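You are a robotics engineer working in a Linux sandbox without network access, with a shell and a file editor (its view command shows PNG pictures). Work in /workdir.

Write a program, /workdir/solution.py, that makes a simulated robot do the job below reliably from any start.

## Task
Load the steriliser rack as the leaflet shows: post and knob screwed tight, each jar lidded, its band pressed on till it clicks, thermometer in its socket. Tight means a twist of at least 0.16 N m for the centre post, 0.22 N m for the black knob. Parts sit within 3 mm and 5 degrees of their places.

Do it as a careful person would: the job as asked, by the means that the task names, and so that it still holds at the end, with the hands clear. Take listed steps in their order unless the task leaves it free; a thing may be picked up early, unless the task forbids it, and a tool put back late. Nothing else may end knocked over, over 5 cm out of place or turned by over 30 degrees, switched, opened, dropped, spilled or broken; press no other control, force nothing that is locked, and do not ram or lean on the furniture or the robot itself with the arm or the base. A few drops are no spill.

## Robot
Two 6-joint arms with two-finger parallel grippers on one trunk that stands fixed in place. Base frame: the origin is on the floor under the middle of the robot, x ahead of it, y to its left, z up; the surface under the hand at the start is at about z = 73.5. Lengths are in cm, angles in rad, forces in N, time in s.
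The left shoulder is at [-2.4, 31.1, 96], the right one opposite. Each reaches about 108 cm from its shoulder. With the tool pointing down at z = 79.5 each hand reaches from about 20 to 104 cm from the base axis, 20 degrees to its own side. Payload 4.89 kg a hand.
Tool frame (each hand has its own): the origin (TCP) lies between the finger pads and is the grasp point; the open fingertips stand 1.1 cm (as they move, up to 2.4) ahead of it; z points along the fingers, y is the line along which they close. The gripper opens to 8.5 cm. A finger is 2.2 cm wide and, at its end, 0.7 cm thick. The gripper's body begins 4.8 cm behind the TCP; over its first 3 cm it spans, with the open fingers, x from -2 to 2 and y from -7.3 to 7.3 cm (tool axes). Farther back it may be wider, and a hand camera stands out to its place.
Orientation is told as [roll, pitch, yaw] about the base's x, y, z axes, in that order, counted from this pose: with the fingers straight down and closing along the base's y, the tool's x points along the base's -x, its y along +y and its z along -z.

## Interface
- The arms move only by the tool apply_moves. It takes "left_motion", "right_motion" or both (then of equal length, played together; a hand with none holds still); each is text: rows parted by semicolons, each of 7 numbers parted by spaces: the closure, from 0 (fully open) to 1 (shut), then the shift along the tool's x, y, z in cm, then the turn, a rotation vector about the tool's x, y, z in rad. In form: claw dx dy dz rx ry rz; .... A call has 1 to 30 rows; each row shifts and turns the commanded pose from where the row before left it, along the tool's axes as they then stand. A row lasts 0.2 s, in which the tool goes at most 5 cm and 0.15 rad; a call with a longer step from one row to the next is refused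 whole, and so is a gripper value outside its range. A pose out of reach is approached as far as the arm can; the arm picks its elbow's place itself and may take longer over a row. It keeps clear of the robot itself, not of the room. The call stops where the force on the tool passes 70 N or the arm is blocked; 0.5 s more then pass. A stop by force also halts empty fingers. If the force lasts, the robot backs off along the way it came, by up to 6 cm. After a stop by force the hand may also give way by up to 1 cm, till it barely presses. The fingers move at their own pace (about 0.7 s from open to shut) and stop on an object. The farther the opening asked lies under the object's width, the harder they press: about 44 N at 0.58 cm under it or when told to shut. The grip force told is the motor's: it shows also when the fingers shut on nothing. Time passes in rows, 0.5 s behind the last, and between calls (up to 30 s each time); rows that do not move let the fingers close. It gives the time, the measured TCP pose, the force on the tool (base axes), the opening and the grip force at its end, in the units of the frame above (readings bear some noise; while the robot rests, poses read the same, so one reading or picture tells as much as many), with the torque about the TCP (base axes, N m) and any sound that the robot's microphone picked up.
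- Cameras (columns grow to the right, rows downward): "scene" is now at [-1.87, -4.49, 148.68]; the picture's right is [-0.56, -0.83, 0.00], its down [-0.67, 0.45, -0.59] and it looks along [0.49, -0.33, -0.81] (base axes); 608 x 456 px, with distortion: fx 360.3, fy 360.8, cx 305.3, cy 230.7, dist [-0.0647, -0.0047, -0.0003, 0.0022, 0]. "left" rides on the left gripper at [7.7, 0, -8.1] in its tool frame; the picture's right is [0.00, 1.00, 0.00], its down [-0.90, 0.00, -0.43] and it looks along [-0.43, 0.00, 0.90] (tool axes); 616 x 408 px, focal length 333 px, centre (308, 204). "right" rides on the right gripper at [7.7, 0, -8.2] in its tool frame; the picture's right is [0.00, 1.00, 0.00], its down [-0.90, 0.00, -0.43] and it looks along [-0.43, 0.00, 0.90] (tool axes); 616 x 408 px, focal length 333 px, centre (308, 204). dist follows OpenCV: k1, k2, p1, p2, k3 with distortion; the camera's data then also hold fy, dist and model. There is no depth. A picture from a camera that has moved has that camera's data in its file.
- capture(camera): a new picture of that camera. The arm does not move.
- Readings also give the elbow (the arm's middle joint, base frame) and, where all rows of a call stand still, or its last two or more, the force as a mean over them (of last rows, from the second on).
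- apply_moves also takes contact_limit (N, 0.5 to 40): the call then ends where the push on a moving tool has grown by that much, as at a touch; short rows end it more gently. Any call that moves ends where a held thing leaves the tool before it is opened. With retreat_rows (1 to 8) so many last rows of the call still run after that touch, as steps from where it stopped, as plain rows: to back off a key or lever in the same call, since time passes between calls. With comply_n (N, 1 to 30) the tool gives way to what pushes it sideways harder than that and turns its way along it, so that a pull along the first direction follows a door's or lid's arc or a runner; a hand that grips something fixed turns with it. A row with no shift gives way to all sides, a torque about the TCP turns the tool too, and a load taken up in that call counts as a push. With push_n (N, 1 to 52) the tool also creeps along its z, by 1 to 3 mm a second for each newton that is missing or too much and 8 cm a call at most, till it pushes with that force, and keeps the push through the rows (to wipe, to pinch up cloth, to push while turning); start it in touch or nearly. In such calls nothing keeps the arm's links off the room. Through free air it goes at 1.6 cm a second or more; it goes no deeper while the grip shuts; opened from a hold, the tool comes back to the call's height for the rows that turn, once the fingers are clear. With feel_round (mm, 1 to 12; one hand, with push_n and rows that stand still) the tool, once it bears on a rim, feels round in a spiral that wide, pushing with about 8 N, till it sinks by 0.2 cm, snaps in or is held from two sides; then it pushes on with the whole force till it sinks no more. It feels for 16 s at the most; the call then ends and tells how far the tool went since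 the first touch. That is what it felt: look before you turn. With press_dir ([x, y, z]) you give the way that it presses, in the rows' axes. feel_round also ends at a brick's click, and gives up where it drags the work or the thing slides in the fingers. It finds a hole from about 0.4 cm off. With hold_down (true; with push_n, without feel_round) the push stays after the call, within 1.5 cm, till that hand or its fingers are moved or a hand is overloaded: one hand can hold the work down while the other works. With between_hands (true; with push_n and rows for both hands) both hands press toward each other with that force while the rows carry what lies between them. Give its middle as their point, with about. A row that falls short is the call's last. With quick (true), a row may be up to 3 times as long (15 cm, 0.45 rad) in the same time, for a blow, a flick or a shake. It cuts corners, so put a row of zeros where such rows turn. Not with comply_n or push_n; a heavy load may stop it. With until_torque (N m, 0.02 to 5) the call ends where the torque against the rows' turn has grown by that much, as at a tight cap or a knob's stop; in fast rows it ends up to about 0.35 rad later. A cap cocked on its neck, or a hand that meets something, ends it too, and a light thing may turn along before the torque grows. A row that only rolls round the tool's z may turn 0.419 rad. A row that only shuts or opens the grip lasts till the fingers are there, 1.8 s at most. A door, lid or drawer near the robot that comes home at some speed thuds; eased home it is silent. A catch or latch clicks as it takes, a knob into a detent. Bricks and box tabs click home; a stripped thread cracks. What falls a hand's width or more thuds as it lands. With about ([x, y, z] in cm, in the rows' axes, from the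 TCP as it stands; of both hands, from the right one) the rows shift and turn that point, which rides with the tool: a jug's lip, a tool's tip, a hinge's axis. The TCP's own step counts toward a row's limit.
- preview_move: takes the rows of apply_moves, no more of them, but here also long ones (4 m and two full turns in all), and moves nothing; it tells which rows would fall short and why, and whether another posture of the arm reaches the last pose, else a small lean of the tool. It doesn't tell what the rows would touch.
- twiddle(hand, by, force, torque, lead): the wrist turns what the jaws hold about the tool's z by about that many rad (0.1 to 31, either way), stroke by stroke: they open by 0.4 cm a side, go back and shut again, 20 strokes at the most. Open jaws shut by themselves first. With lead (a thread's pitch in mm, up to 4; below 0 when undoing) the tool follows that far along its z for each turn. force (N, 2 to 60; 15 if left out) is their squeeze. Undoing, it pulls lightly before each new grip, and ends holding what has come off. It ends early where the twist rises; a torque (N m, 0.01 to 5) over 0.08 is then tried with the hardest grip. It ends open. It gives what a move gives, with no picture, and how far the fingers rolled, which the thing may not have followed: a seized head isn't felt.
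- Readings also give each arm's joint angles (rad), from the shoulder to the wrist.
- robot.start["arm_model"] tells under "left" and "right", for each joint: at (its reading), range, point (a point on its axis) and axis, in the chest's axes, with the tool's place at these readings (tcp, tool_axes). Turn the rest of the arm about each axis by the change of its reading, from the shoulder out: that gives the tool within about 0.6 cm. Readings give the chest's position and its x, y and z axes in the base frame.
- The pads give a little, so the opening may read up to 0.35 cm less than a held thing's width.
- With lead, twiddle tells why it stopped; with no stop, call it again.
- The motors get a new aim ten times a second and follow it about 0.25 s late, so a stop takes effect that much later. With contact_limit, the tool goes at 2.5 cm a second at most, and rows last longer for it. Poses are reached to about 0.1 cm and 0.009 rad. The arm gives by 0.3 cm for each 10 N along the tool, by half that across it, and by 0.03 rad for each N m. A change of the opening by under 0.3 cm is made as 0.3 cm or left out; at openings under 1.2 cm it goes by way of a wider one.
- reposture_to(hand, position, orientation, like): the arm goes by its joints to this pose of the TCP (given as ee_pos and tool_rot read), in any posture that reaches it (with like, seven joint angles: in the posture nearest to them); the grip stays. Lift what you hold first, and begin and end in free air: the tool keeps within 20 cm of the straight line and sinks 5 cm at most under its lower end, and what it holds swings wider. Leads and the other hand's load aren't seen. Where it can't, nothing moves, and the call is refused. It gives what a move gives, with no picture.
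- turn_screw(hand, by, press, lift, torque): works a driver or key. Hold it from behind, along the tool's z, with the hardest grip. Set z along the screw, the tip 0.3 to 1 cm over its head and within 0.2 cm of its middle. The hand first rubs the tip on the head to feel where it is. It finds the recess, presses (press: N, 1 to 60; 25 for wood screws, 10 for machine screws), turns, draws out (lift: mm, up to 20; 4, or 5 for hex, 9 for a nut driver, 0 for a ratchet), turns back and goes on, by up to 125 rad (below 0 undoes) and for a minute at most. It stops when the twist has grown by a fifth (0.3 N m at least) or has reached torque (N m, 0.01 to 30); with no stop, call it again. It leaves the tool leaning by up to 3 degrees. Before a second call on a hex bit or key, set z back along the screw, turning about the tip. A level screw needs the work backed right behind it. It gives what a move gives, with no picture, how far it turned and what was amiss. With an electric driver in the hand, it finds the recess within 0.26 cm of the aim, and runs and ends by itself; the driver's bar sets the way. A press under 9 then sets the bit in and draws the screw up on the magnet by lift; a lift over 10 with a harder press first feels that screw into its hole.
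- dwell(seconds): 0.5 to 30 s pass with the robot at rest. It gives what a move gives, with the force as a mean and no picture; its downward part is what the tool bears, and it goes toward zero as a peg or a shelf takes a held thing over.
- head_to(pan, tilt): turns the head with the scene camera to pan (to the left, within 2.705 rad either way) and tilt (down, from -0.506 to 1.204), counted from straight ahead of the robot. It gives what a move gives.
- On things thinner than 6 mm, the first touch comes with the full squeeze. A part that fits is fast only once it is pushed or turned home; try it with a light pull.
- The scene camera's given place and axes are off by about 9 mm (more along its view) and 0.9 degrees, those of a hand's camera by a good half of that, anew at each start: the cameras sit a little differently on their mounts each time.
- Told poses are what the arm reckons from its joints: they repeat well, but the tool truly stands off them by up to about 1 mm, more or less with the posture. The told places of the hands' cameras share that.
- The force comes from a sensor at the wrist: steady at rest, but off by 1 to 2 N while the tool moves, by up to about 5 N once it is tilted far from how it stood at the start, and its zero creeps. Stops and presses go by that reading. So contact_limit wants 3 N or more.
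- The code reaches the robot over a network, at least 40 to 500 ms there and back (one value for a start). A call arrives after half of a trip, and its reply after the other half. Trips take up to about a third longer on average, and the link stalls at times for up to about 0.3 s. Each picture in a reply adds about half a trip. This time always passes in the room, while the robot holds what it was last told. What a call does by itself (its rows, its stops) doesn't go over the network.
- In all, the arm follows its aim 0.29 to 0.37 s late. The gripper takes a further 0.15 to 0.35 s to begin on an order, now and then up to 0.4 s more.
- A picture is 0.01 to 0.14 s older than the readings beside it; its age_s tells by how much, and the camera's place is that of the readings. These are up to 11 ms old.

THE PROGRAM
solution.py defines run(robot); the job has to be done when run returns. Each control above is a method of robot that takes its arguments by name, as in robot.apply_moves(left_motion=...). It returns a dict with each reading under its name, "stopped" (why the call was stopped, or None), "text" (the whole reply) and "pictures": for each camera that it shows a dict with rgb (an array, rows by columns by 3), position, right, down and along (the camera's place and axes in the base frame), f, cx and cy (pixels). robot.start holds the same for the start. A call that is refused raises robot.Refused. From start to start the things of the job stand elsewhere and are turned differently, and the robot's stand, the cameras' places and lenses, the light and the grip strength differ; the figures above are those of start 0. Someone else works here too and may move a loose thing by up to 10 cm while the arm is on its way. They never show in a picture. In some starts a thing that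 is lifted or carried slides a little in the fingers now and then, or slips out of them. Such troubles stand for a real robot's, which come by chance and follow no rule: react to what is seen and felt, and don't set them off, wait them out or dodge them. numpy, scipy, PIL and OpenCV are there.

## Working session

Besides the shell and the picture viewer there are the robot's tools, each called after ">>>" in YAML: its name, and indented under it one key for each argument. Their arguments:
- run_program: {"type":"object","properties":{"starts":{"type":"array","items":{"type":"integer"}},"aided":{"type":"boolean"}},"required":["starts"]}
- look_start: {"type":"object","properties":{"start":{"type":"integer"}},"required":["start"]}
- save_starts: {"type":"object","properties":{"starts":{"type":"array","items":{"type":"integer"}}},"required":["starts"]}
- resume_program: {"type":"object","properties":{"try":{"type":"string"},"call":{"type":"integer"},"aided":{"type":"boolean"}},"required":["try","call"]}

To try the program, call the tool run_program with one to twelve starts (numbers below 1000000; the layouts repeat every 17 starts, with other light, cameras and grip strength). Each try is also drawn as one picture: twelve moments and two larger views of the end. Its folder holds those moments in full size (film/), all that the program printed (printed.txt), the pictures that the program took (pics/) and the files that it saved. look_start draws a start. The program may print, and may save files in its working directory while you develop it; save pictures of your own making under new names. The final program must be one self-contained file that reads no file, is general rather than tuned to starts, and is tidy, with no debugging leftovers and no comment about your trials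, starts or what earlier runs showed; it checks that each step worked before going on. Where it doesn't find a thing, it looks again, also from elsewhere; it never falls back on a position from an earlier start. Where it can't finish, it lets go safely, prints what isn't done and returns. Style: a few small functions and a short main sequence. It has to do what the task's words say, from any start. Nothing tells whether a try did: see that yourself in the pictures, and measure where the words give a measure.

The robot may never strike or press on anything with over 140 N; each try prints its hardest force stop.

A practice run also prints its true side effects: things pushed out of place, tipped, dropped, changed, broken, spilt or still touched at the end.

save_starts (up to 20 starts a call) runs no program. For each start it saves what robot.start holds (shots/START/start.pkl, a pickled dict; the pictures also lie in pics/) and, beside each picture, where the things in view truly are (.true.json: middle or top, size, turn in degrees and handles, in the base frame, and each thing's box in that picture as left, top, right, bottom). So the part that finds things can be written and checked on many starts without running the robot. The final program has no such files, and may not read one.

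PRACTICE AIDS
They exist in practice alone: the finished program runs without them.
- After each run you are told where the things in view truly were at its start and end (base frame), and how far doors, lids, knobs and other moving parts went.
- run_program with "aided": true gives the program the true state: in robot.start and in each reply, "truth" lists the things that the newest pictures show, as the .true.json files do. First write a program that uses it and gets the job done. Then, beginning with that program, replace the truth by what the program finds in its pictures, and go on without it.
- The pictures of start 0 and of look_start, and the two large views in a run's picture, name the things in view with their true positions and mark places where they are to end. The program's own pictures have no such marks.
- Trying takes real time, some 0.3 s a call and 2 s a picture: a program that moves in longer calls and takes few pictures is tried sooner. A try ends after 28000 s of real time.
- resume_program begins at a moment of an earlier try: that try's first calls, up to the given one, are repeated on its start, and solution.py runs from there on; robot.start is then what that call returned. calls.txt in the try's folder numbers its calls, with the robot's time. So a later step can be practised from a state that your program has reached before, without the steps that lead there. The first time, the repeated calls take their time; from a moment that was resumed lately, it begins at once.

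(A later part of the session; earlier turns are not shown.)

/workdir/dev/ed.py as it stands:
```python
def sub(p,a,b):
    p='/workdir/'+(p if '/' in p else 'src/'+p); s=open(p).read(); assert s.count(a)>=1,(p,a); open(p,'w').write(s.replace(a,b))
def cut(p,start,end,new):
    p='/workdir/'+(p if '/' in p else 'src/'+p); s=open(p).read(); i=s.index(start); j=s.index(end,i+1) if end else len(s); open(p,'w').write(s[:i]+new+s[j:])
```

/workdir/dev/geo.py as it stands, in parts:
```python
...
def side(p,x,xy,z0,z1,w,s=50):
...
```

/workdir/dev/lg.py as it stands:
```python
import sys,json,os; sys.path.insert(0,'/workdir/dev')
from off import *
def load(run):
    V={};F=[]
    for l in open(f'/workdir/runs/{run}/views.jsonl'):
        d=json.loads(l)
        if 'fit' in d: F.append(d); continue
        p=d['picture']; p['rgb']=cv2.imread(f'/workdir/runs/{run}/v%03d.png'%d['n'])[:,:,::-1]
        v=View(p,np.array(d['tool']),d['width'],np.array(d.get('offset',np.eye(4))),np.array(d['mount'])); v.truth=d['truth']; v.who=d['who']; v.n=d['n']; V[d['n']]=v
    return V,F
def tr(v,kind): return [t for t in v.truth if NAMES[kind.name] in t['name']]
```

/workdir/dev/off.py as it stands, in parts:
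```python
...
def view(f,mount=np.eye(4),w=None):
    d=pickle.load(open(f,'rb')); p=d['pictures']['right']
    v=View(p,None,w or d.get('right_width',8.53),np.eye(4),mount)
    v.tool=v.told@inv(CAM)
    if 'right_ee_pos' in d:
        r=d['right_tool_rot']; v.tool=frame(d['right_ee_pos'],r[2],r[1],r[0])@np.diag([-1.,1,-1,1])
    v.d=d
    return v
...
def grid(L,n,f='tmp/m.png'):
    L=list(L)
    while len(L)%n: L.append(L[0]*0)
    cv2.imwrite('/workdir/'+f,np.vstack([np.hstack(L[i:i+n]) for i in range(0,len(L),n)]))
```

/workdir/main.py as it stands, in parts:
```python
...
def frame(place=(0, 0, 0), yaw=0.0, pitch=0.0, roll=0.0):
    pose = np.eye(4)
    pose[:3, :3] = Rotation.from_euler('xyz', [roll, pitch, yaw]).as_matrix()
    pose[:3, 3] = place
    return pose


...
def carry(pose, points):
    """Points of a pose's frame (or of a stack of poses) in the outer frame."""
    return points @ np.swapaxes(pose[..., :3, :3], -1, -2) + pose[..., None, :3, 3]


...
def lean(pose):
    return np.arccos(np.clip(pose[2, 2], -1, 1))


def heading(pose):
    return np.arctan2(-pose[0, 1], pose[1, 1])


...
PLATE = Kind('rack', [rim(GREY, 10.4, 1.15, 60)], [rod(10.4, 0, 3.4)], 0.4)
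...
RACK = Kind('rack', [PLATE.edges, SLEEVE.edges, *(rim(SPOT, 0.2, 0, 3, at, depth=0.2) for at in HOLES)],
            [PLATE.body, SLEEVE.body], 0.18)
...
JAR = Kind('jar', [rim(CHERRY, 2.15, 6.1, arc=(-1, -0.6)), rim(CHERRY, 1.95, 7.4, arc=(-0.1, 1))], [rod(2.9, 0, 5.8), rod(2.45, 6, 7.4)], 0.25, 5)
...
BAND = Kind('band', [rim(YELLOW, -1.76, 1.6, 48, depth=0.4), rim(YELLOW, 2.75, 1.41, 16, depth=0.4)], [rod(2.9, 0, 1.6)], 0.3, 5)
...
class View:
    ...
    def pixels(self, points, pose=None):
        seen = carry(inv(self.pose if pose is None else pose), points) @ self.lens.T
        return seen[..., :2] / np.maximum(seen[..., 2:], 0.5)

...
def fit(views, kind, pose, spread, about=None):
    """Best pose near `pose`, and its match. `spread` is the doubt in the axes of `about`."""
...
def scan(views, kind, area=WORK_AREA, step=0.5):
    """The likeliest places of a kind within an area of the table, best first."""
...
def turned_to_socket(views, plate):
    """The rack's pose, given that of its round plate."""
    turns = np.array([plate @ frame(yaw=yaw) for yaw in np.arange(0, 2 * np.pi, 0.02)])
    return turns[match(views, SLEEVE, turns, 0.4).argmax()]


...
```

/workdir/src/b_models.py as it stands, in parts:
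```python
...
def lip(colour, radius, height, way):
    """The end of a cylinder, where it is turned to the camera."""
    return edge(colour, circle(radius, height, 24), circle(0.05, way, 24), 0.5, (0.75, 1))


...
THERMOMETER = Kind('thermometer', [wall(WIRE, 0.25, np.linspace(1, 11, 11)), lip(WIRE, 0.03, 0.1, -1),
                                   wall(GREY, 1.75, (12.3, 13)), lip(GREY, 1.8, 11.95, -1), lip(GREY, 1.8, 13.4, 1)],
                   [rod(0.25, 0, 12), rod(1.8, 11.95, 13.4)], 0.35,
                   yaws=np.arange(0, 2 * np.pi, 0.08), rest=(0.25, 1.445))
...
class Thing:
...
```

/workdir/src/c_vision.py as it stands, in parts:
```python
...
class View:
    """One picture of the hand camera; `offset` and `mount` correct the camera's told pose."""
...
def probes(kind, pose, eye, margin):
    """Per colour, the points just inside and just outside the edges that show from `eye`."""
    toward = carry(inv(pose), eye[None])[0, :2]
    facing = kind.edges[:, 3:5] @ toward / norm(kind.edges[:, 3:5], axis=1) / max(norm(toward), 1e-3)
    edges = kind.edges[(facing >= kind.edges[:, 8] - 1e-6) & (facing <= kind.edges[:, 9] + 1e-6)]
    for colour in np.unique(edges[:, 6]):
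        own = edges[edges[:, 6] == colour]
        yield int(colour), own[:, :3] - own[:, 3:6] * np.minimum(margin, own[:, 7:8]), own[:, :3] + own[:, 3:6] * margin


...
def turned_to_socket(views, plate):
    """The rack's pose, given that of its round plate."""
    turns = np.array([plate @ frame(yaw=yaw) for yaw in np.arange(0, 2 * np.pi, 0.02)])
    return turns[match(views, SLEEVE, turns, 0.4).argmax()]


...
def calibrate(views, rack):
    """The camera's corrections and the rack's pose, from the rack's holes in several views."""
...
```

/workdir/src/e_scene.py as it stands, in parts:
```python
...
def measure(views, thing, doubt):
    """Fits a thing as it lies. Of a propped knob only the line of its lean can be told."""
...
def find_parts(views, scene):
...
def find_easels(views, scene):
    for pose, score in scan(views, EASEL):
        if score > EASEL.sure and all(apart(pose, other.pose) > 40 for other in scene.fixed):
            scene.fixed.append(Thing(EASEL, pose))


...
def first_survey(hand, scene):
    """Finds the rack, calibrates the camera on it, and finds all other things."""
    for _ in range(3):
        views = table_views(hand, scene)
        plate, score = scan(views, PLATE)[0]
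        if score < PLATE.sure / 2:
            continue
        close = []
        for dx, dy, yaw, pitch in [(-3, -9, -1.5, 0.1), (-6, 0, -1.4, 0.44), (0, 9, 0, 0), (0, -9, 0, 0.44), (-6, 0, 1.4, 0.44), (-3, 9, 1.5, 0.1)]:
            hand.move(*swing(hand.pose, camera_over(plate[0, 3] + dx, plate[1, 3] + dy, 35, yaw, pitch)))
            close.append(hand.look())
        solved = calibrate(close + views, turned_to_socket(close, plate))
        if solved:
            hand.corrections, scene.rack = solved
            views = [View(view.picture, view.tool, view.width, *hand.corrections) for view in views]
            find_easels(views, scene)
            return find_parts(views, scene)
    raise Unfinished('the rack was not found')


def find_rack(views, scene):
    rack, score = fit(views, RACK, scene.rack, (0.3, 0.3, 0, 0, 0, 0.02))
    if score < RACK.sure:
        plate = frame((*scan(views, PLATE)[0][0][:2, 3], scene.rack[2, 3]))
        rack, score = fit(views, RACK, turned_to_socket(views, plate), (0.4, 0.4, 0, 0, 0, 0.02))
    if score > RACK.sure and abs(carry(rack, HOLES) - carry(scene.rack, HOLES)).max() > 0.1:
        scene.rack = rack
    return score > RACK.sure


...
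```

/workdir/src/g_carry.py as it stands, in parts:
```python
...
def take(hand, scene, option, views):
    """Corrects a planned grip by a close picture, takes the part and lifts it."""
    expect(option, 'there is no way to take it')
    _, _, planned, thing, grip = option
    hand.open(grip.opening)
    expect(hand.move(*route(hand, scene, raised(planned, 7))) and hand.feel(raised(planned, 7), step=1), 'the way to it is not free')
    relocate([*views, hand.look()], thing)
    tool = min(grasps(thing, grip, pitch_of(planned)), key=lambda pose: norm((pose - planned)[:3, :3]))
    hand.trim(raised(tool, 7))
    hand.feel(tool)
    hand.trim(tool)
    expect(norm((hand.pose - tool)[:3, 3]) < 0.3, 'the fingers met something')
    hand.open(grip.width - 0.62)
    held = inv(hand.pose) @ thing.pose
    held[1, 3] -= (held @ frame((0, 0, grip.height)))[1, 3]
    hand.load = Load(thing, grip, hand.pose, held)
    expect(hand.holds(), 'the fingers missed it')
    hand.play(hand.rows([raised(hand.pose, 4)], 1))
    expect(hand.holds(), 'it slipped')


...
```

```bash
cd /workdir
for s in 24 26; do echo == $s; grep -E "fit jar confirm|MISHAP|feel_round" runs/018_start$s/log.txt | cut -c1-260 | head -9; done; echo; grep -h "fit jar confirm" runs/018_start*/log.txt | grep -oE "score [0-9.-]+" | cut -d' ' -f2 | sort -n | tr '\n' ' '; for k in lid band star thermometer; do echo; echo $k; grep -h "fit $k confirm" runs/018_start*/log.txt | grep -oE "score [0-9.-]+" | cut -d' ' -f2 | sort -n | head -8| tr '\n' ' '; done
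```

```text
== 24
94 push<lower<set_in<fetch {'push_n': 6, 'feel_round': 3} [60.53 -39.61 81.75] [0.00 -0.01 -0.50] F [-0 1 3] w 5.77 42 t291/362 the right tool went since the first touch: [0.26, 0.05, 0.0]
104 push<lower<set_in<fetch {'push_n': 6, 'feel_round': 5} [60.22 -39.60 81.80] [0.00 0.00 -0.48] F [0 -1 3] w 5.77 41 t324/397 the right tool went since the first touch: [-0.23, 0.06, 0.02]
112 push<lower<set_in<fetch {'push_n': 6, 'feel_round': 7} [59.74 -39.60 81.76] [0.00 -0.00 -0.48] F [-1 -2 7] w 5.77 42 t356/432 the right tool went since the first touch: [-0.61, 0.08, 0.0]
162 push<lower<set_in<fetch {'push_n': 6, 'feel_round': 3} [60.58 -39.63 81.66] [0.00 -0.00 -0.50] F [0 0 4] w 5.71 33 t477/565 the right tool went since the first touch: [0.31, 0.01, 0.0]
172 push<lower<set_in<fetch {'push_n': 6, 'feel_round': 5} [59.69 -39.52 81.67] [0.00 0.00 -0.49] F [0 -1 3] w 5.71 32 t510/606 the right tool went since the first touch: [-0.64, 0.13, 0.0]
181 push<lower<set_in<fetch {'push_n': 6, 'feel_round': 7} [60.33 -40.63 80.27] [-0.01 -0.01 -0.48] F [-2 -1 5] w 5.71 33 t545/652 the right tool went since the first touch: [-0.01, -0.9, -1.38]
   fit jar confirm<put<persist<persist<run v184 [60.34 -40.66 74.77] lean 0.0 moved [0.05 -0.98 0.00] score 0.66 err [0.04 0.04 0.07] tilt 0
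   fit jar confirm<put<persist<persist<run v190 [60.30 -40.64 74.77] lean 0.0 moved [0.01 -0.96 0.00] score 0.55 err [-0.00 0.06 0.07] tilt 0
305 push<lower<let_go<persist {'push_n': 6, 'feel_round': 3} [36.31 -22.31 79.42] [-0.01 0.01 0.25] F [2 0 4] w 5.67 33 t794/917 the right tool went since the first touch: [-0.01, -0.33, -0.06]
== 26
92 push<lower<set_in<fetch {'push_n': 6, 'feel_round': 3} [70.51 -45.01 81.70] [0.00 0.00 -0.52] F [0 1 5] w 5.76 37 t276/348 the right tool went since the first touch: [0.27, -0.05, 0.0]
100 push<lower<set_in<fetch {'push_n': 6, 'feel_round': 5} [69.76 -44.68 81.68] [0.00 0.00 -0.51] F [-1 -2 4] w 5.76 37 t307/381 the right tool went since the first touch: [-0.45, 0.28, 0.0]
110 push<lower<set_in<fetch {'push_n': 6, 'feel_round': 7} [70.33 -45.92 80.28] [-0.01 -0.01 -0.50] F [1 0 -2] w 5.76 29 t337/414 the right tool went since the first touch: [0.06, -0.9, -1.4] stopped in row 8 (right hand): it sank and bears again, or is held f
   fit jar confirm<put<persist<persist<run v114 [70.38 -45.89 74.80] lean 0.0 moved [0.15 -0.94 0.00] score 0.71 err [0.18 -0.09 0.10] tilt 0
   fit jar confirm<put<persist<persist<run v120 [70.34 -45.81 74.80] lean 0.0 moved [0.11 -0.86 0.00] score 0.60 err [0.14 -0.01 0.10] tilt 0
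!! MISHAP it is not where it was

0.54 0.55 0.55 0.58 0.59 0.59 0.60 0.61 0.62 0.63 0.64 0.64 0.64 0.64 0.65 0.65 0.65 0.65 0.66 0.67 0.67 0.67 0.67 0.68 0.69 0.69 0.70 0.71 0.71 0.72 0.72 0.72 0.73 0.73 0.74 0.74 0.74 0.75 0.75 0.76 0.76 0.77 0.78 0.78 0.79 0.79 0.80 0.80 0.80 0.80 0.80 0.83 0.89 
lid
0.79 0.79 0.79 0.81 0.81 0.81 0.81 0.81 
band
0.69 0.75 0.76 0.77 0.78 0.78 0.79 0.82 
star
0.41 0.78 0.82 0.86 0.87 0.91 0.92 0.92 
thermometer
0.67 0.68 0.76 0.76 0.77 0.86 0.93 0.95 
```

```bash
cd /workdir; n=$(grep -n "MISHAP" runs/018_start23/log.txt | head -1 | cut -d: -f1); sed -n "$((n-9)),$((n+3))p" runs/018_start23/log.txt | cut -c1-250; echo; grep -nE "MISHAP|^==|parts|heard" runs/018_start18/log.txt | sed -n '/band put/,$p' | sed -E 's/parts star[^b]*//' | cut -c1-220
```

```text
82 feel<trim<take<fetch {'contact_limit': 8} [67.52 -28.78 86.11] [0.00 -0.00 0.00] F [0 0 0] w 7.07 0 t236/310
83 feel<take<fetch<put {'contact_limit': 8} [67.55 -28.81 79.06] [0.00 -0.00 0.00] F [0 0 0] w 7.07 0 t240/312
84 feel<trim<take<fetch {'contact_limit': 8} [67.45 -28.75 79.12] [0.00 -0.00 -0.01] F [0 0 0] w 7.07 0 t241/313
85 feel<trim<take<fetch {'contact_limit': 8} [67.53 -28.84 79.15] [0.00 -0.00 0.00] F [0 0 -0] w 7.07 0 t242/313
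86 feel<trim<take<fetch {'contact_limit': 8} [67.50 -28.69 79.02] [0.00 -0.00 0.00] F [0 0 -0] w 7.07 0 t242/314
87 open<take<fetch<put  [67.50 -28.70 79.02] [0.00 0.01 -0.01] F [-0 -0 0] w 5.67 22 t244/315
88 take<fetch<put<persist  [67.48 -28.71 83.08] [0.00 0.01 -0.01] F [-0 0 -2] w 5.67 22 t246/316
90 move<bring<set_in<fetch  [67.20 -30.39 95.03] [-0.00 0.00 -0.07] F [0 1 0] w 5.04 0 t247/318 heard: thud stopped in row 5 (right hand): the held thing left the tool; the commanded 
91 holds<bring<set_in<fetch  [67.20 -30.40 95.04] [-0.00 0.00 -0.07] F [0 0 -0] w 5.04 0 t248/319
!! MISHAP it slipped
92 holds<let_go<persist<persist  [67.20 -30.40 95.04] [-0.00 0.00 -0.07] F [0 0 0] w 5.04 0 t250/320
93 open<release<let_go<persist  [67.20 -30.40 95.04] [-0.00 0.00 -0.07] F [0 0 -0] w 6.37 0 t251/320
94 move<withdraw<let_go<persist  [67.16 -30.42 102.03] [-0.00 0.00 -0.07] F [0 0 -1] w 6.37 0 t252/321

273:== band put
295:== band press
300:322 push<press<persist<persist {'push_n': 25} [67.63 -51.57 85.54] [0.00 -0.01 -0.79] F [-2 -0 26] w 3.63 8 t652/668 heard: snap
303:== band put
324:== band press
329:351 push<press<persist<persist {'push_n': 25} [74.04 -47.28 85.53] [-0.00 -0.01 0.00] F [-5 2 26] w 3.63 9 t702/719 heard: snap
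332:== band put
353:== band press
361:383 push<press<persist<persist {'push_n': 25} [71.93 -39.64 85.57] [-0.00 -0.01 -0.00] F [-3 1 24] w 3.53 6 t756/769 heard: snap
364:== band put
375:397 move<bring<set_in<fetch  [55.24 0.60 91.77] [-0.00 0.00 0.41] F [0 0 0] w 4.96 0 t780/788 heard: thud stopped in row 6 (right hand): the held thing left the tool; the commanded 
377:!! MISHAP it slipped
390:   band[62.3 -61.2] band[54.1 6.1] knob[70.7 -58.9] thermometer[50.0 -74.4] rack [67.88 -44.91 73.57] -1.608
450:   band[62.3 -61.2] knob[70.7 -58.9] thermometer[49.9 -74.3] rack [67.88 -44.91 73.57] -1.608
471:== band press
479:522 push<press<persist<persist {'push_n': 25} [64.15 -39.32 85.53] [0.00 -0.01 -0.26] F [-4 2 26] w 3.6 7 t1050/1194 heard: snap
482:== band put
483:!! MISHAP it is not to be seen
496:   band[54.8 5.8] knob[70.7 -58.9] thermometer[50.0 -74.4] rack [67.88 -44.91 73.57] -1.608
502:!! MISHAP it is not where it was
514:   b[70.7 -58.9] thermometer[50.0 -74.4] rack [67.88 -44.91 73.57] -1.608
515:!! MISHAP it is not to be seen
530:   b[70.7 -58.9] thermometer[49.9 -74.3] rack [67.88 -44.91 73.57] -1.608
531:!! MISHAP it is not to be seen
544:   b[70.7 -58.9] thermometer[49.9 -74.3] rack [67.88 -44.91 73.57] -1.608
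545:!! MISHAP it is not to be seen
557:   band[54.2 6.2] knob[70.7 -58.9] thermometer[50.0 -74.3] rack [67.88 -44.91 73.57] -1.608
613:   b[70.7 -58.9] thermometer[49.9 -74.3] rack [67.88 -44.91 73.57] -1.608
```

```bash
cd /workdir; for s in 24 26; do echo == $s; grep -E "fit rack|parts" runs/018_start$s/log.txt | sed -E 's/parts.*rack/parts rack/; s/find_rack<//' | cut -c1-200 | head -6; done; cat > tmp/a.py <<'E'
import sys; sys.path.insert(0,'dev')
from lg import *
for r in ('018_start24','018_start26','018_start25','018_start21'):
    V,F=load(r)
    print(r,[(f['views'][-1],round(np.degrees(heading(np.array(f['from']))),1),round(np.degrees(heading(np.array(f['pose']))),1),round(f['score'],2)) for f in F if f['fit']=='rack'][:5])
    print([ (n,V[n].who[:20]) for n in sorted(V)[:13]])
E
python tmp/a.py
```

```text
== 24
   parts rack [53.76 -40.79 73.57] 0.169
   fit rack set_in<fetch<screw<persist v59 [53.75 -40.81 73.57] lean 0.0 moved [-0.02 -0.02 0.00] score 0.36 err [-0.05 -0.01 0.12] tilt 0
   fit rack set_in<fetch<put<persist v87 [53.77 -40.80 73.57] lean 0.0 moved [0.00 -0.01 0.00] score 0.39 err [-0.03 0.00 0.12] tilt 0
   fit rack set_in<fetch<put<persist v97 [53.77 -40.80 73.57] lean 0.0 moved [0.00 -0.01 0.00] score 0.39 err [-0.03 -0.00 0.12] tilt 0
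   fit rack set_in<fetch<put<persist v107 [53.74 -40.82 73.57] lean 0.0 moved [-0.03 -0.03 0.00] score 0.39 err [-0.06 -0.02 0.12] tilt 0
   fit rack survey<persist<persist<run v142 [53.73 -40.84 73.57] lean 0.0 moved [-0.04 -0.05 0.00] score 0.25 err [-0.07 -0.04 0.12] tilt 0
== 26
   parts rack [63.69 -45.97 73.60] 0.154
   fit rack set_in<fetch<screw<persist v57 [63.70 -45.97 73.60] lean 0.0 moved [0.01 0.00 0.00] score 0.37 err [0.10 0.03 0.15] tilt 0
   fit rack set_in<fetch<put<persist v87 [63.69 -45.91 73.60] lean 0.0 moved [-0.00 0.06 0.00] score 0.43 err [0.09 -0.01 0.15] tilt 0
   fit rack set_in<fetch<put<persist v95 [63.66 -45.88 73.60] lean 0.0 moved [-0.03 0.09 0.00] score 0.42 err [0.06 0.02 0.15] tilt 0
   fit rack set_in<fetch<put<persist v103 [63.64 -45.89 73.60] lean 0.0 moved [-0.05 0.08 0.00] score 0.42 err [0.04 0.01 0.15] tilt 0
   fit rack survey<persist<persist<run v142 [63.67 -45.91 73.60] lean 0.0 moved [-0.02 0.07 0.00] score 0.37 err [0.07 -0.01 0.15] tilt 0
018_start24 [(59, np.float64(9.7), np.float64(9.6), 0.36), (87, np.float64(9.7), np.float64(9.6), 0.39), (97, np.float64(9.7), np.float64(9.6), 0.39), (107, np.float64(9.7), np.float64(9.6), 0.39), (142, np.float64(9.7), np.float64(9.4), 0.25)]
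[(4, 'overview<table_views'), (7, 'overview<table_views'), (10, 'overview<table_views'), (14, 'overview<table_views'), (17, 'overview<table_views'), (22, 'overview<table_views'), (24, 'first_survey<run<run'), (26, 'first_survey<run<run'), (28, 'first_survey<run<run'), (30, 'first_survey<run<run'), (32, 'first_survey<run<run'), (34, 'first_survey<run<run'), (37, 'overview<inspect<fet')]
018_start26 [(57, np.float64(8.8), np.float64(8.9), 0.37), (87, np.float64(8.8), np.float64(8.9), 0.43), (95, np.float64(8.8), np.float64(8.8), 0.42), (103, np.float64(8.8), np.float64(8.9), 0.42), (142, np.float64(8.8), np.float64(8.9), 0.37)]
[(4, 'overview<table_views'), (7, 'overview<table_views'), (10, 'overview<table_views'), (14, 'overview<table_views'), (17, 'overview<table_views'), (22, 'overview<table_views'), (24, 'first_survey<run<run'), (26, 'first_survey<run<run'), (28, 'first_survey<run<run'), (30, 'first_survey<run<run'), (32, 'first_survey<run<run'), (34, 'first_survey<run<run'), (38, 'overview<inspect<fet')]
018_start25 [(57, np.float64(-0.1), np.float64(0.1), 0.56), (93, np.float64(-0.1), np.float64(0.1), 0.43), (113, np.float64(-0.1), np.float64(0.2), 0.4), (134, np.float64(0.2), np.float64(0.2), 0.45), (157, np.float64(0.2), np.float64(-0.0), 0.45)]
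[(4, 'overview<table_views'), (7, 'overview<table_views'), (10, 'overview<table_views'), (14, 'overview<table_views'), (17, 'overview<table_views'), (22, 'overview<table_views'), (24, 'first_survey<run<run'), (26, 'first_survey<run<run'), (28, 'first_survey<run<run'), (30, 'first_survey<run<run'), (32, 'first_survey<run<run'), (34, 'first_survey<run<run'), (37, 'overview<inspect<fet')]
018_start21 [(57, np.float64(0.0), np.float64(-0.0), 0.59), (91, np.float64(0.0), np.float64(-0.2), 0.53), (112, np.float64(0.0), np.float64(0.0), 0.43), (136, np.float64(0.0), np.float64(-0.2), 0.5), (161, np.float64(0.0), np.float64(-0.3), 0.4)]
[(4, 'overview<table_views'), (7, 'overview<table_views'), (10, 'overview<table_views'), (14, 'overview<table_views'), (17, 'overview<table_views'), (22, 'overview<table_views'), (24, 'first_survey<run<run'), (26, 'first_survey<run<run'), (28, 'first_survey<run<run'), (30, 'first_survey<run<run'), (32, 'first_survey<run<run'), (34, 'first_survey<run<run'), (37, 'overview<inspect<fet')]
```

```bash
cd /workdir; cat > tmp/a.py <<'E'
import sys; sys.path.insert(0,'dev')
from lg import *
import glob
for r in sorted(glob.glob('runs/01[78]_start*')):
    r=r[5:]; V,F=load(r); ns=sorted(V)
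    views=[V[n] for n in ns[:6]]; close=[V[n] for n in ns[6:12]]
    plate,score=scan(views,PLATE)[0]
    t=[t for v in close for t in tr(v,RACK)][0]
    def err(p): return (np.degrees(heading(p))-t['yaw']-90+180)%360-180
    p0=turned_to_socket(close,plate)
    p1,s1=fit(close,PLATE,plate,(.8,.8,0,0,0,0))
    print(r,'plate err',np.round(plate[:2,3]-t['centre'][:2],1),'yaw err %.1f'%err(p0),'| refit',np.round(p1[:2,3]-t['centre'][:2],1),'%.1f'%err(turned_to_socket(close,p1)),'| single',[int(round(err(turned_to_socket([v],fit([v],PLATE,plate,(.8,.8,0,0,0,0))[0])))) for v in close])
E
python tmp/a.py
```

```text
017_start0 plate err [-0.1  0.6] yaw err 1.3 | refit [-0.3  0.4] 1.3 | single [-1, 1, 0, -1, -1, 1]
017_start10 plate err [-0.3 -1. ] yaw err -4.5 | refit [-0.2 -0.7] -2.0 | single [-1, -1, -1, -1, -1, -1]
017_start12 plate err [0.3 0.2] yaw err 0.1 | refit [0.2 0.4] 1.3 | single [0, 1, 1, 2, 1, 1]
017_start15 plate err [0.2 0. ] yaw err -1.1 | refit [0.3 0.1] -1.1 | single [0, -1, 0, 0, 0, 0]
017_start16 plate err [0.4 0.5] yaw err 3.4 | refit [ 0.4 -0. ] 0.0 | single [1, 1, 1, -1, 1, 1]
017_start2 plate err [-0.1 -0.5] yaw err 1.1 | refit [-0.1 -0.5] 1.1 | single [0, 1, 0, 0, 0, 0]
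017_start3 plate err [-0.2  0. ] yaw err -0.2 | refit [-0.2  0.1] 0.0 | single [-2, 1, 2, -1, -1, 2]
017_start5 plate err [ 0.3 -0.2] yaw err -1.3 | refit [ 0.1 -0.2] 1.0 | single [0, 0, 1, 0, 0, -2]
018_start0 plate err [-0.1  0.6] yaw err 1.3 | refit [-0.2  0.4] 1.3 | single [-1, 1, 0, -1, -1, 1]
018_start12 plate err [0.3 0.2] yaw err 0.1 | refit [0.2 0.4] 1.3 | single [0, 1, 1, 2, 1, 1]
018_start18 plate err [-0.4 -0.1] yaw err -2.1 | refit [ 0.2 -0.1] 1.3 | single [-66, 0, 0, -1, -1, 0]
018_start21 plate err [0.4 0.5] yaw err 2.3 | refit [0.1 0.1] 1.1 | single [0, 0, 0, 0, 0, 0]
018_start23 plate err [0.9 0. ] yaw err -1.3 | refit [-0.1  0.8] 1.1 | single [-1, 0, 0, 0, 1, 1]
018_start24 plate err [0.7 1.3] yaw err 10.5 | refit [-0.5  0.9] 0.1 | single [0, 0, 1, -1, 0, 1]
018_start25 plate err [-0.6 -1.5] yaw err -4.8 | refit [-0.4 -1. ] -2.5 | single [-2, 2, 2, -2, 0, 1]
018_start26 plate err [0.4 1.5] yaw err 9.2 | refit [0.5 0.2] 1.1 | single [1, 2, 3, -4, 2, 2]
018_start28 plate err [-0.3  0.6] yaw err 0.4 | refit [-0.3  0.5] 0.4 | single [-2, 3, 3, -2, -2, 3]
018_start3 plate err [-0.2  0. ] yaw err -0.2 | refit [-0.2  0.1] 0.0 | single [-2, 1, 1, -1, -1, 2]
018_start30 plate err [1.1 0. ] yaw err 1.8 | refit [ 0.7 -0.1] 1.8 | single [0, 2, 2, 1, 0, 2]
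018_start5 plate err [ 0.3 -0.2] yaw err -0.2 | refit [ 0.1 -0.2] 1.0 | single [0, 0, 1, 0, 0, -2]
```

```bash
cd /workdir; for r in runs/018_start*; do echo -n "${r#runs/018_} : "; grep -E "^[0-9]+ take<(fetch|lay)" $r/log.txt | grep -oE " w [0-9.]+ [0-9]+" | awk '{printf "%s/%s ", $2,$3}'; echo; done | cut -c1-230;  for r in runs/017_start{0,2,3,5}; do echo -n "${r#runs/} : "; grep -E "^[0-9]+ take<(fetch|lay)" $r/log.txt | grep -oE " w [0-9.]+ [0-9]+" | awk '{printf "%s/%s ", $2,$3}'; echo; done | cut -c1-230; grep -B8 -A1 "MISHAP it slipped" runs/018_start24/log.txt | cut -c1-200;  grep -B4 "MISHAP it slipped" runs/018_start18/log.txt | cut -c1-200
```

```text
start0 : 2.55/42 5.77/42 5.77/42 5.8/42 5.77/43 5.71/41 1.8/44 1.77/44 1.8/44 1.77/44 1.77/44 5.68/43 5.77/43 5.71/43 5.63/43 5.77/42 2.55/42 3.39/42 3.39/42 3.6/42 
start12 : 2.56/25 5.69/26 5.8/26 5.8/25 5.8/26 5.76/26 1.8/24 1.76/25 1.8/26 1.76/26 1.8/25 5.69/26 5.76/35 5.71/26 5.59/26 5.64/26 2.59/30 3.36/24 3.36/26 3.55/25 3.6/26 
start18 : 2.6/34 5.8/38 5.74/34 5.77/37 5.77/38 5.74/38 1.77/33 1.8/34 1.8/27 1.77/28 1.77/27 5.74/38 5.74/38 5.74/38 5.67/38 5.49/23 5.74/38 5.49/22 
start21 : 2.52/24 5.8/40 5.76/36 5.76/36 5.76/32 5.72/31 1.76/29 1.8/29 1.8/28 1.76/28 1.8/28 5.72/40 5.76/40 5.48/27 5.68/40 5.72/39 2.6/40 3.36/32 3.56/25 3.6/32 
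start23 : 2.55/22 5.67/22 5.8/29 5.8/29 5.8/29 5.77/22 
start24 : 2.59/33 5.77/42 5.71/34 5.71/33 5.71/33 5.67/34 5.11/0 
start25 : 2.6/36 5.8/44 5.8/44 5.76/45 5.72/45 5.8/44 1.8/32 1.8/39 1.76/32 1.8/32 1.8/32 5.68/44 5.48/28 5.64/44 5.72/45 5.64/40 2.6/45 3.35/39 3.56/35 3.6/36 
start26 : 2.6/28 5.76/37 5.76/32 5.76/33 5.76/33 5.68/28 
start28 : 2.55/24 5.79/31 5.79/32 5.67/24 5.73/24 5.79/32 1.8/25 1.77/24 1.77/24 1.8/24 1.77/23 5.73/32 5.73/32 5.61/24 5.67/32 5.73/32 2.61/32 3.39/32 3.48/24 3.6/24 
start3 : 2.56/47 5.8/47 5.8/47 5.8/47 5.76/47 5.68/47 1.79/48 1.76/49 1.79/49 1.79/49 1.79/49 5.53/38 5.49/37 5.64/48 5.72/48 5.72/48 2.6/48 3.28/47 3.6/47 
start30 : 2.6/37 5.8/46 5.8/46 5.75/46 5.68/37 5.8/46 1.76/33 1.81/42 1.76/41 1.76/41 1.76/32 5.47/29 5.64/46 5.68/46 5.73/45 5.75/45 2.6/46 3.36/35 3.6/37 
start5 : 2.56/32 5.69/32 5.72/32 5.8/40 5.76/40 5.72/36 1.76/28 1.8/28 1.76/28 1.8/28 1.76/28 5.65/40 5.54/31 5.72/40 5.76/40 5.72/40 2.59/40 3.35/31 3.6/32 3.6/31 
017_start0 : 2.55/44 5.77/43 5.8/44 5.8/43 5.77/43 4.84/43 5.8/43 1.8/44 1.77/44 1.8/44 1.8/44 1.8/43 5.68/44 5.77/44 5.71/43 5.63/44 5.77/44 2.55/44 3.39/44 3.36/44 3.36/44 3.31/43 3.31/44 
017_start2 : 2.56/46 5.79/45 5.79/46 5.79/46 5.79/45 5.73/44 1.79/46 1.76/46 1.79/47 1.76/46 1.76/46 5.76/46 5.73/46 5.73/45 5.76/45 5.76/45 2.59/45 3.33/46 3.6/46 
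017_start3 : 2.56/49 0.0/37 5.8/48 4.72/0 5.8/48 5.8/48 5.68/48 
017_start5 : 2.56/41 5.69/40 5.72/41 5.8/41 5.76/40 5.72/40 1.76/40 1.8/41 1.76/40 1.76/40 1.76/40 1.8/41 1.76/41 5.72/40 5.54/41 5.72/41 5.76/41 5.72/40 2.59/41 2.59/41 3.35/41 3.6/41 3.6/41 
390 feel<trim<take<fetch {'contact_limit': 8} [36.09 -22.00 86.17] [0.00 -0.01 0.26] F [-1 0 0] w 6.93 0 t960/1101
391 feel<take<fetch<put {'contact_limit': 8} [35.89 -22.05 79.12] [-0.00 0.01 0.27] F [-1 0 1] w 6.93 0 t964/1103
392 feel<trim<take<fetch {'contact_limit': 8} [36.03 -22.04 79.03] [0.00 -0.00 0.27] F [-0 0 0] w 6.93 0 t965/1104
393 feel<trim<take<fetch {'contact_limit': 8} [36.10 -21.96 79.13] [0.00 -0.00 0.26] F [-1 0 0] w 6.93 0 t966/1105
394 feel<trim<take<fetch {'contact_limit': 8} [36.02 -22.05 79.11] [0.00 -0.00 0.27] F [-1 0 1] w 6.93 0 t967/1105
395 open<take<fetch<put  [36.02 -22.05 79.12] [0.00 -0.00 0.27] F [-2 0 1] w 5.67 34 t969/1107
396 take<fetch<put<persist  [35.99 -22.07 83.15] [-0.01 0.00 0.27] F [-1 0 0] w 5.11 0 t970/1108 stopped in row 5 (right hand): the held thing left the tool; the commanded 
397 holds<take<fetch<put  [35.99 -22.05 83.13] [-0.00 0.00 0.27] F [-1 0 0] w 5.11 0 t972/1109
!! MISHAP it slipped
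398 holds<let_go<persist<persist  [35.99 -22.05 83.14] [-0.00 0.00 0.27] F [-1 0 0] w 5.11 0 t973/1110
394 open<take<fetch<put  [53.62 7.50 75.75] [-0.00 0.00 0.65] F [0 -0 0] w 5.67 38 t776/785
395 take<fetch<put<persist  [53.62 7.51 79.74] [-0.00 0.00 0.65] F [0 0 -0] w 5.67 38 t778/786
397 move<bring<set_in<fetch  [55.24 0.60 91.77] [-0.00 0.00 0.41] F [0 0 0] w 4.96 0 t780/788 heard: thud stopped in row 6 (right hand): the held thing left the tool; the commanded 
398 holds<bring<set_in<fetch  [55.23 0.63 91.76] [-0.00 0.00 0.41] F [0 -0 0] w 4.96 0 t781/789
!! MISHAP it slipped
```

```bash
cd /workdir; cat > tmp/a.py <<'E'
import sys; sys.path.insert(0,'dev')
from lg import *
L=[]
def crop(v,p,size=100,z=3):
    c=v.pixels(np.array([p]))[0]
    if not(20<c[0]<596 and 20<c[1]<388): return None
    im=cv2.getRectSubPix(v.picture['rgb'][:,:,::-1].copy(),(size,size),(float(c[0]),float(c[1])))
    return cv2.resize(im,None,fx=z,fy=z,interpolation=cv2.INTER_CUBIC)
for r,k,n0,cnt in (('018_start23',JAR,95,4),('017_start3',JAR,143,4),('018_start18',BAND,400,4)):
    V,F=load(r); T=[t for n in sorted(V) if n>n0 for t in tr(V[n],k) if t['tilt']>45]; print(T[0])
    ims=[crop(V[n],T[0]['centre']) for n in sorted(V) if n>n0]; ims=[i for i in ims if i is not None]
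    L+=ims[:cnt]
grid(L,4)
E
python tmp/a.py
```

```text
{'name': 'jar of cherries', 'centre': [74.0, -20.1, 76.4], 'size': [5.8, 5.8, 7.4], 'yaw': -18.0, 'tilt': 90, 'foot_top_z': [72.8, 79.9]}
{'name': 'jar of cherries', 'centre': [30.5, -44.0, 76.4], 'size': [5.8, 5.8, 7.4], 'yaw': 67.0, 'tilt': 90, 'foot_top_z': [73.0, 79.8]}Traceback (most recent call last):
  File "/workdir/tmp/a.py", line 10, in <module>
    V,F=load(r); T=[t for n in sorted(V) if n>n0 for t in tr(V[n],k) if t['tilt']>45]; print(T[0])
                                                                                             ~^^^
IndexError: list index out of range
```

View /workdir/tmp/m.png

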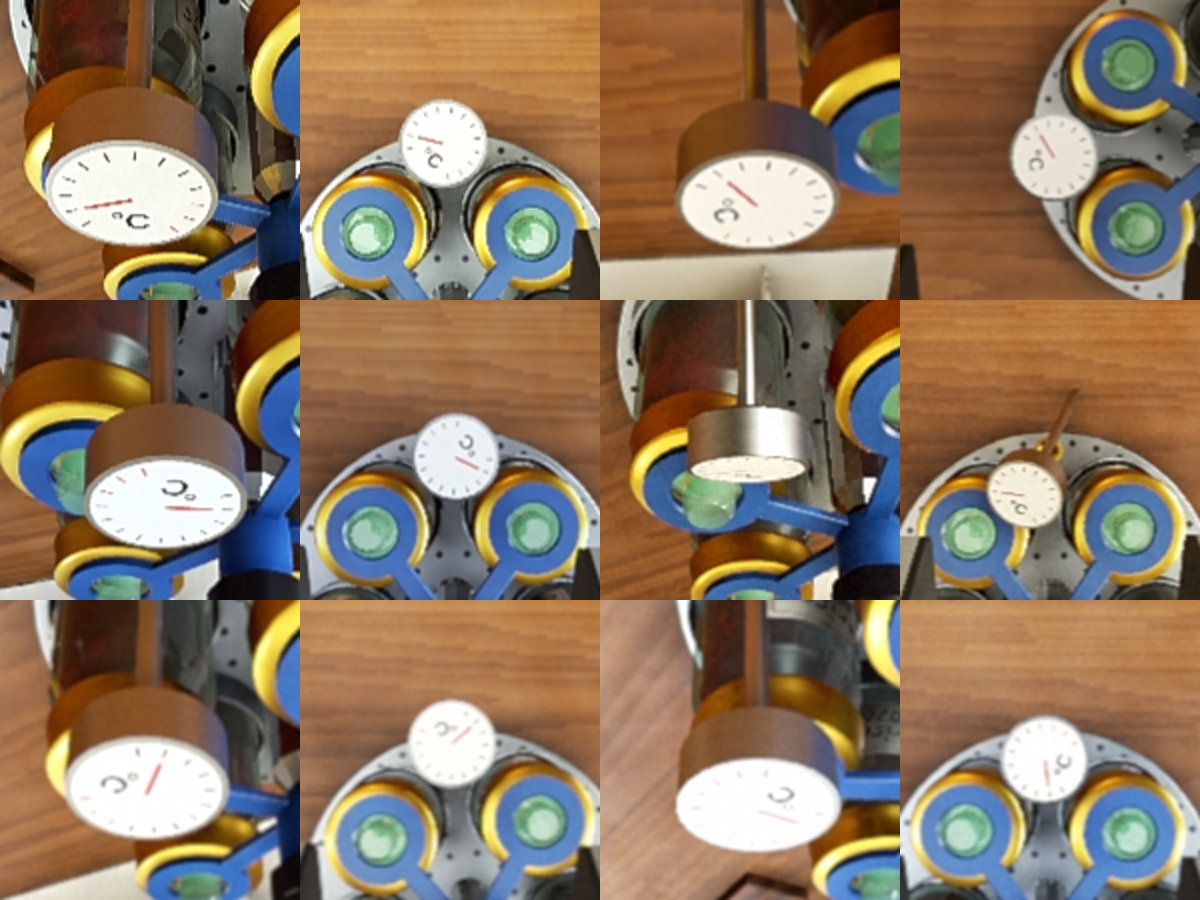

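```bash
cd /workdir; cat >> dev/lg.py <<'E'
def crop(v,p,size=100,z=3):
    c=v.pixels(np.array([p],float))[0]
    if not(20<c[0]<596 and 20<c[1]<388): return None
    im=cv2.getRectSubPix(v.picture['rgb'][:,:,::-1].copy(),(size,size),(float(c[0]),float(c[1])))
    return cv2.resize(im,None,fx=z,fy=z,interpolation=cv2.INTER_CUBIC)
E
cat > tmp/a.py <<'E'
import sys; sys.path.insert(0,'dev')
from lg import *
L=[]
for r,c,n0,cnt in (('018_start23',[74,-20.1,76.4],95,4),('017_start3',[30.5,-44,76.4],143,4),('018_start18',[54.2,6.1,74.3],400,4)):
    V,F=load(r)
    ims=[crop(V[n],c) for n in sorted(V) if n>n0]; ims=[i for i in ims if i is not None]
    L+=ims[:cnt]
grid(L,4)
E
python tmp/a.py
```

```text
(no output)
```

View /workdir/tmp/m.png

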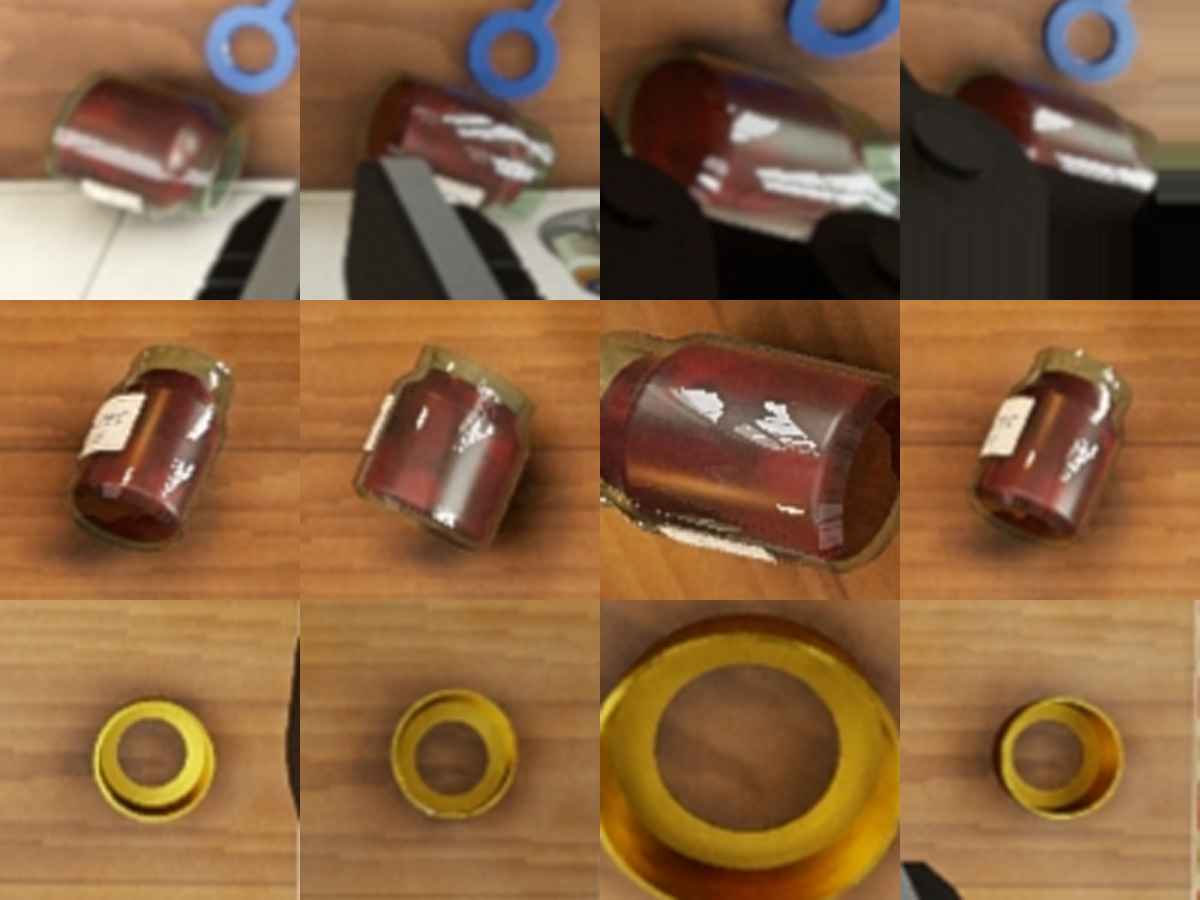

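```bash
cd /workdir; cat > tmp/e.py <<'E'
import sys; sys.path.insert(0,'dev')
from ed import *
# rack yaw
sub('e_scene.py',"""        solved = calibrate(close + views, turned_to_socket(close, plate))
        if solved:
            hand.corrections, scene.rack = solved
            views = [View(view.picture, view.tool, view.width, *hand.corrections) for view in views]
            find_easels(views, scene)
            return find_parts(views, scene)
""","""        solved = calibrate(close + views, turned_to_socket(close, fit(close, PLATE, plate, (0.8, 0.8, 0, 0, 0, 0))[0]))
        if solved:
            hand.corrections, scene.rack = solved
            close, views = ([View(view.picture, view.tool, view.width, *hand.corrections) for view in group] for group in (close, views))
            if norm(turned_to_socket(close, scene.rack) - scene.rack) < 0.1:
                find_easels(views, scene)
                return find_parts(views, scene)
""")
sub('e_scene.py',"""        plate = frame((*scan(views, PLATE)[0][0][:2, 3], scene.rack[2, 3]))
        rack, score = fit(views, RACK, turned_to_socket(views, plate), (0.4, 0.4, 0, 0, 0, 0.02))
""","""        plate = frame((*scan(views, PLATE)[0][0][:2, 3], scene.rack[2, 3]))
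        rack, score = fit(views, RACK, turned_to_socket(views, plate), (0.3, 0.3, 0, 0, 0, 0.02))
""")
sub('e_scene.py',"turned_to_socket(close, fit(close, PLATE, plate, (0.8, 0.8, 0, 0, 0, 0))[0])","turned_to_socket(close, plate)")
sub('c_vision.py','''    """The rack's pose, given that of its round plate."""
''','''    """The rack's pose, given roughly that of its round plate."""
    plate, _ = fit(views, PLATE, plate, (0.8, 0.8, 0, 0, 0, 0))
''')
sub('e_scene.py',"if norm(turned_to_socket(close, scene.rack) - scene.rack) < 0.1:","if abs(heading(inv(scene.rack) @ turned_to_socket(close, scene.rack))) < 0.08:")
# outline rule for the ends of cylinders
sub('b_models.py','''"""The end of a cylinder, where it is turned to the camera."""''','''"""The outline of a cylinder's end, seen from the side."""''')
sub('c_vision.py',"""    toward = carry(inv(pose), eye[None])[0, :2]
    facing = kind.edges[:, 3:5] @ toward / norm(kind.edges[:, 3:5], axis=1) / max(norm(toward), 1e-3)
""","""    toward = carry(inv(pose), eye[None])[0]
    facing = kind.edges[:, 3:5] @ toward[:2] / norm(kind.edges[:, 3:5], axis=1) / max(norm(toward[:2]), 1e-3)
    facing *= np.where(kind.edges[:, 5] * (toward[2] - kind.edges[:, 2]) > 0, -1, 1)
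""")
sub('g_carry.py',"grip.width - 0.62","grip.width - 0.72")
E
python tmp/e.py; python dev/mk.py; cat > tmp/a.py <<'E'
import sys; sys.path.insert(0,'dev')
from lg import *
import glob
for r in sorted(glob.glob('runs/01[78]_start*')):
    r=r[5:]; V,F=load(r)
    seen=set()
    for f in F:
        if f['fit']=='thermometer' and 'take' in f['who'] and tuple(f['views']) not in seen:
            seen.add(tuple(f['views'])); k=THERMOMETER
            vs=[V[n] for n in f['views']]
            th,s=measure(vs,Thing(k,np.array(f['from'])),.6)
            old=[g for g in F if g['views']==f['views']][-1]
            c=(th.pose@frame((0,0,6.7)))[:3,3]; c0=(np.array(old['pose'])@frame((0,0,6.7)))[:3,3]
            T=[t for v in vs for t in tr(v,k)]
            if T: print(r,th.propped,'lean %.1f s %.2f (%.2f)'%(np.degrees(lean(th.pose)),s,old['score']),np.round(c-T[-1]['centre'],2),np.round(c0-T[-1]['centre'],2),T[-1]['tilt'])
E
python tmp/a.py
```

```text
017_start10 True lean 86.2 s 0.58 (0.59) [0.11 0.11 0.33] [-0.06 -0.1   0.24] 87
017_start10 False lean 82.8 s 0.38 (0.23) [-0.09  0.01 -0.71] [ 1.88  2.16 -2.94] 87
017_start10 False lean 82.8 s 0.65 (0.60) [ 0.09  0.04 -0.01] [ 0.11  0.06 -0.03] 83
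017_start10 False lean 82.8 s 0.52 (0.60) [ 0.02  0.01 -0.01] [0.29 0.23 0.73] 83
017_start12 True lean 76.8 s 0.66 (0.61) [-0.04 -0.03  0.43] [-0.3  -0.04  0.13] 78
017_start12 False lean 82.8 s 0.60 (0.77) [ 0.57 -0.04 -0.71] [-0.23 -0.04 -0.23] 78
017_start15 True lean 85.1 s 0.54 (0.56) [0.21 0.09 0.38] [0.2  0.08 0.3 ] 87
017_start15 False lean 82.8 s 0.52 (0.68) [ 1.8   1.7  -0.71] [ 1.93  1.75 -2.23] 87
017_start15 False lean 82.8 s 0.69 (0.63) [ 0.23  0.04 -0.01] [ 0.19 -0.02  0.07] 83
017_start15 False lean 82.8 s 0.73 (0.71) [ 0.12  0.02 -0.01] [0.52 0.41 1.1 ] 83
017_start16 True lean 91.6 s 0.63 (0.61) [ 0.06 -0.02 -0.03] [ 0.06 -0.03 -0.04] 91
017_start16 True lean 81.5 s 0.36 (0.46) [-0.04  0.23  1.46] [-0.07 -1.38  0.28] 91
017_start16 False lean 82.8 s 0.57 (0.52) [ 0.1   0.03 -0.01] [0.13 0.05 0.06] 83
017_start16 False lean 82.8 s 0.48 (0.57) [ 0.1   0.09 -0.01] [ 0.4   0.32 -0.15] 83
017_start2 False lean 82.8 s 0.71 (0.77) [ 0.19  0.19 -0.01] [0.14 0.08 0.09] 83
017_start2 False lean 82.8 s 0.72 (0.92) [ 0.13  0.23 -0.01] [ 0.13  0.33 -0.84] 83
017_start5 True lean 88.7 s 0.66 (0.79) [-0.04  0.07  0.12] [-0.05  0.07  0.15] 88
017_start5 False lean 82.8 s 0.29 (0.42) [ 0.9  -0.08 -0.51] [ 1.15 -0.05 -1.7 ] 88
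017_start5 False lean 82.8 s 0.69 (0.66) [ 0.1   0.03 -0.01] [0.12 0.03 0.06] 83
017_start5 False lean 82.8 s 0.70 (0.68) [ 0.05  0.08 -0.01] [0.42 0.48 1.11] 83
018_start0 False lean 82.8 s 0.76 (0.83) [-0.03  0.09 -0.01] [-0.06  0.08 -0.01] 83
018_start12 True lean 76.3 s 0.68 (0.58) [-0.07  0.07  0.02] [-0.02  0.05 -0.15] 78
018_start12 False lean 82.8 s 0.78 (0.76) [ 0.16  0.01 -0.01] [ 0.16  0.01 -0.01] 83
018_start21 False lean 82.8 s 0.73 (0.72) [ 0.01 -0.04 -0.01] [-0.03  0.03 -0.01] 83
018_start21 False lean 82.8 s 0.65 (0.61) [ 0.02  0.13 -0.01] [ 0.1   0.13 -0.01] 83
018_start25 False lean 82.8 s 0.69 (0.61) [ 0.02 -0.15 -0.01] [ 0.01 -0.15 -0.01] 83
018_start25 False lean 82.8 s 0.59 (0.53) [ 0.12 -0.08 -0.01] [ 0.16 -0.09 -0.01] 83
018_start28 False lean 82.8 s 0.75 (0.73) [-0.03 -0.01 -0.01] [-0.03 -0.   -0.01] 83
018_start28 False lean 82.8 s 0.71 (0.68) [ 0.02  0.09 -0.01] [ 0.03  0.1  -0.01] 83
018_start3 False lean 82.8 s 0.71 (0.68) [-0.02  0.11 -0.01] [-0.03  0.13 -0.01] 83
018_start30 False lean 82.8 s 0.68 (0.75) [-0.02  0.01 -0.01] [-0.02  0.01 -0.01] 83
018_start5 True lean 90.0 s 0.68 (0.80) [0.08 0.05 0.03] [-0.04  0.05  0.14] 88
018_start5 False lean 82.8 s 0.67 (0.64) [ 0.18 -0.02 -0.01] [ 0.18 -0.01 -0.01] 83
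```

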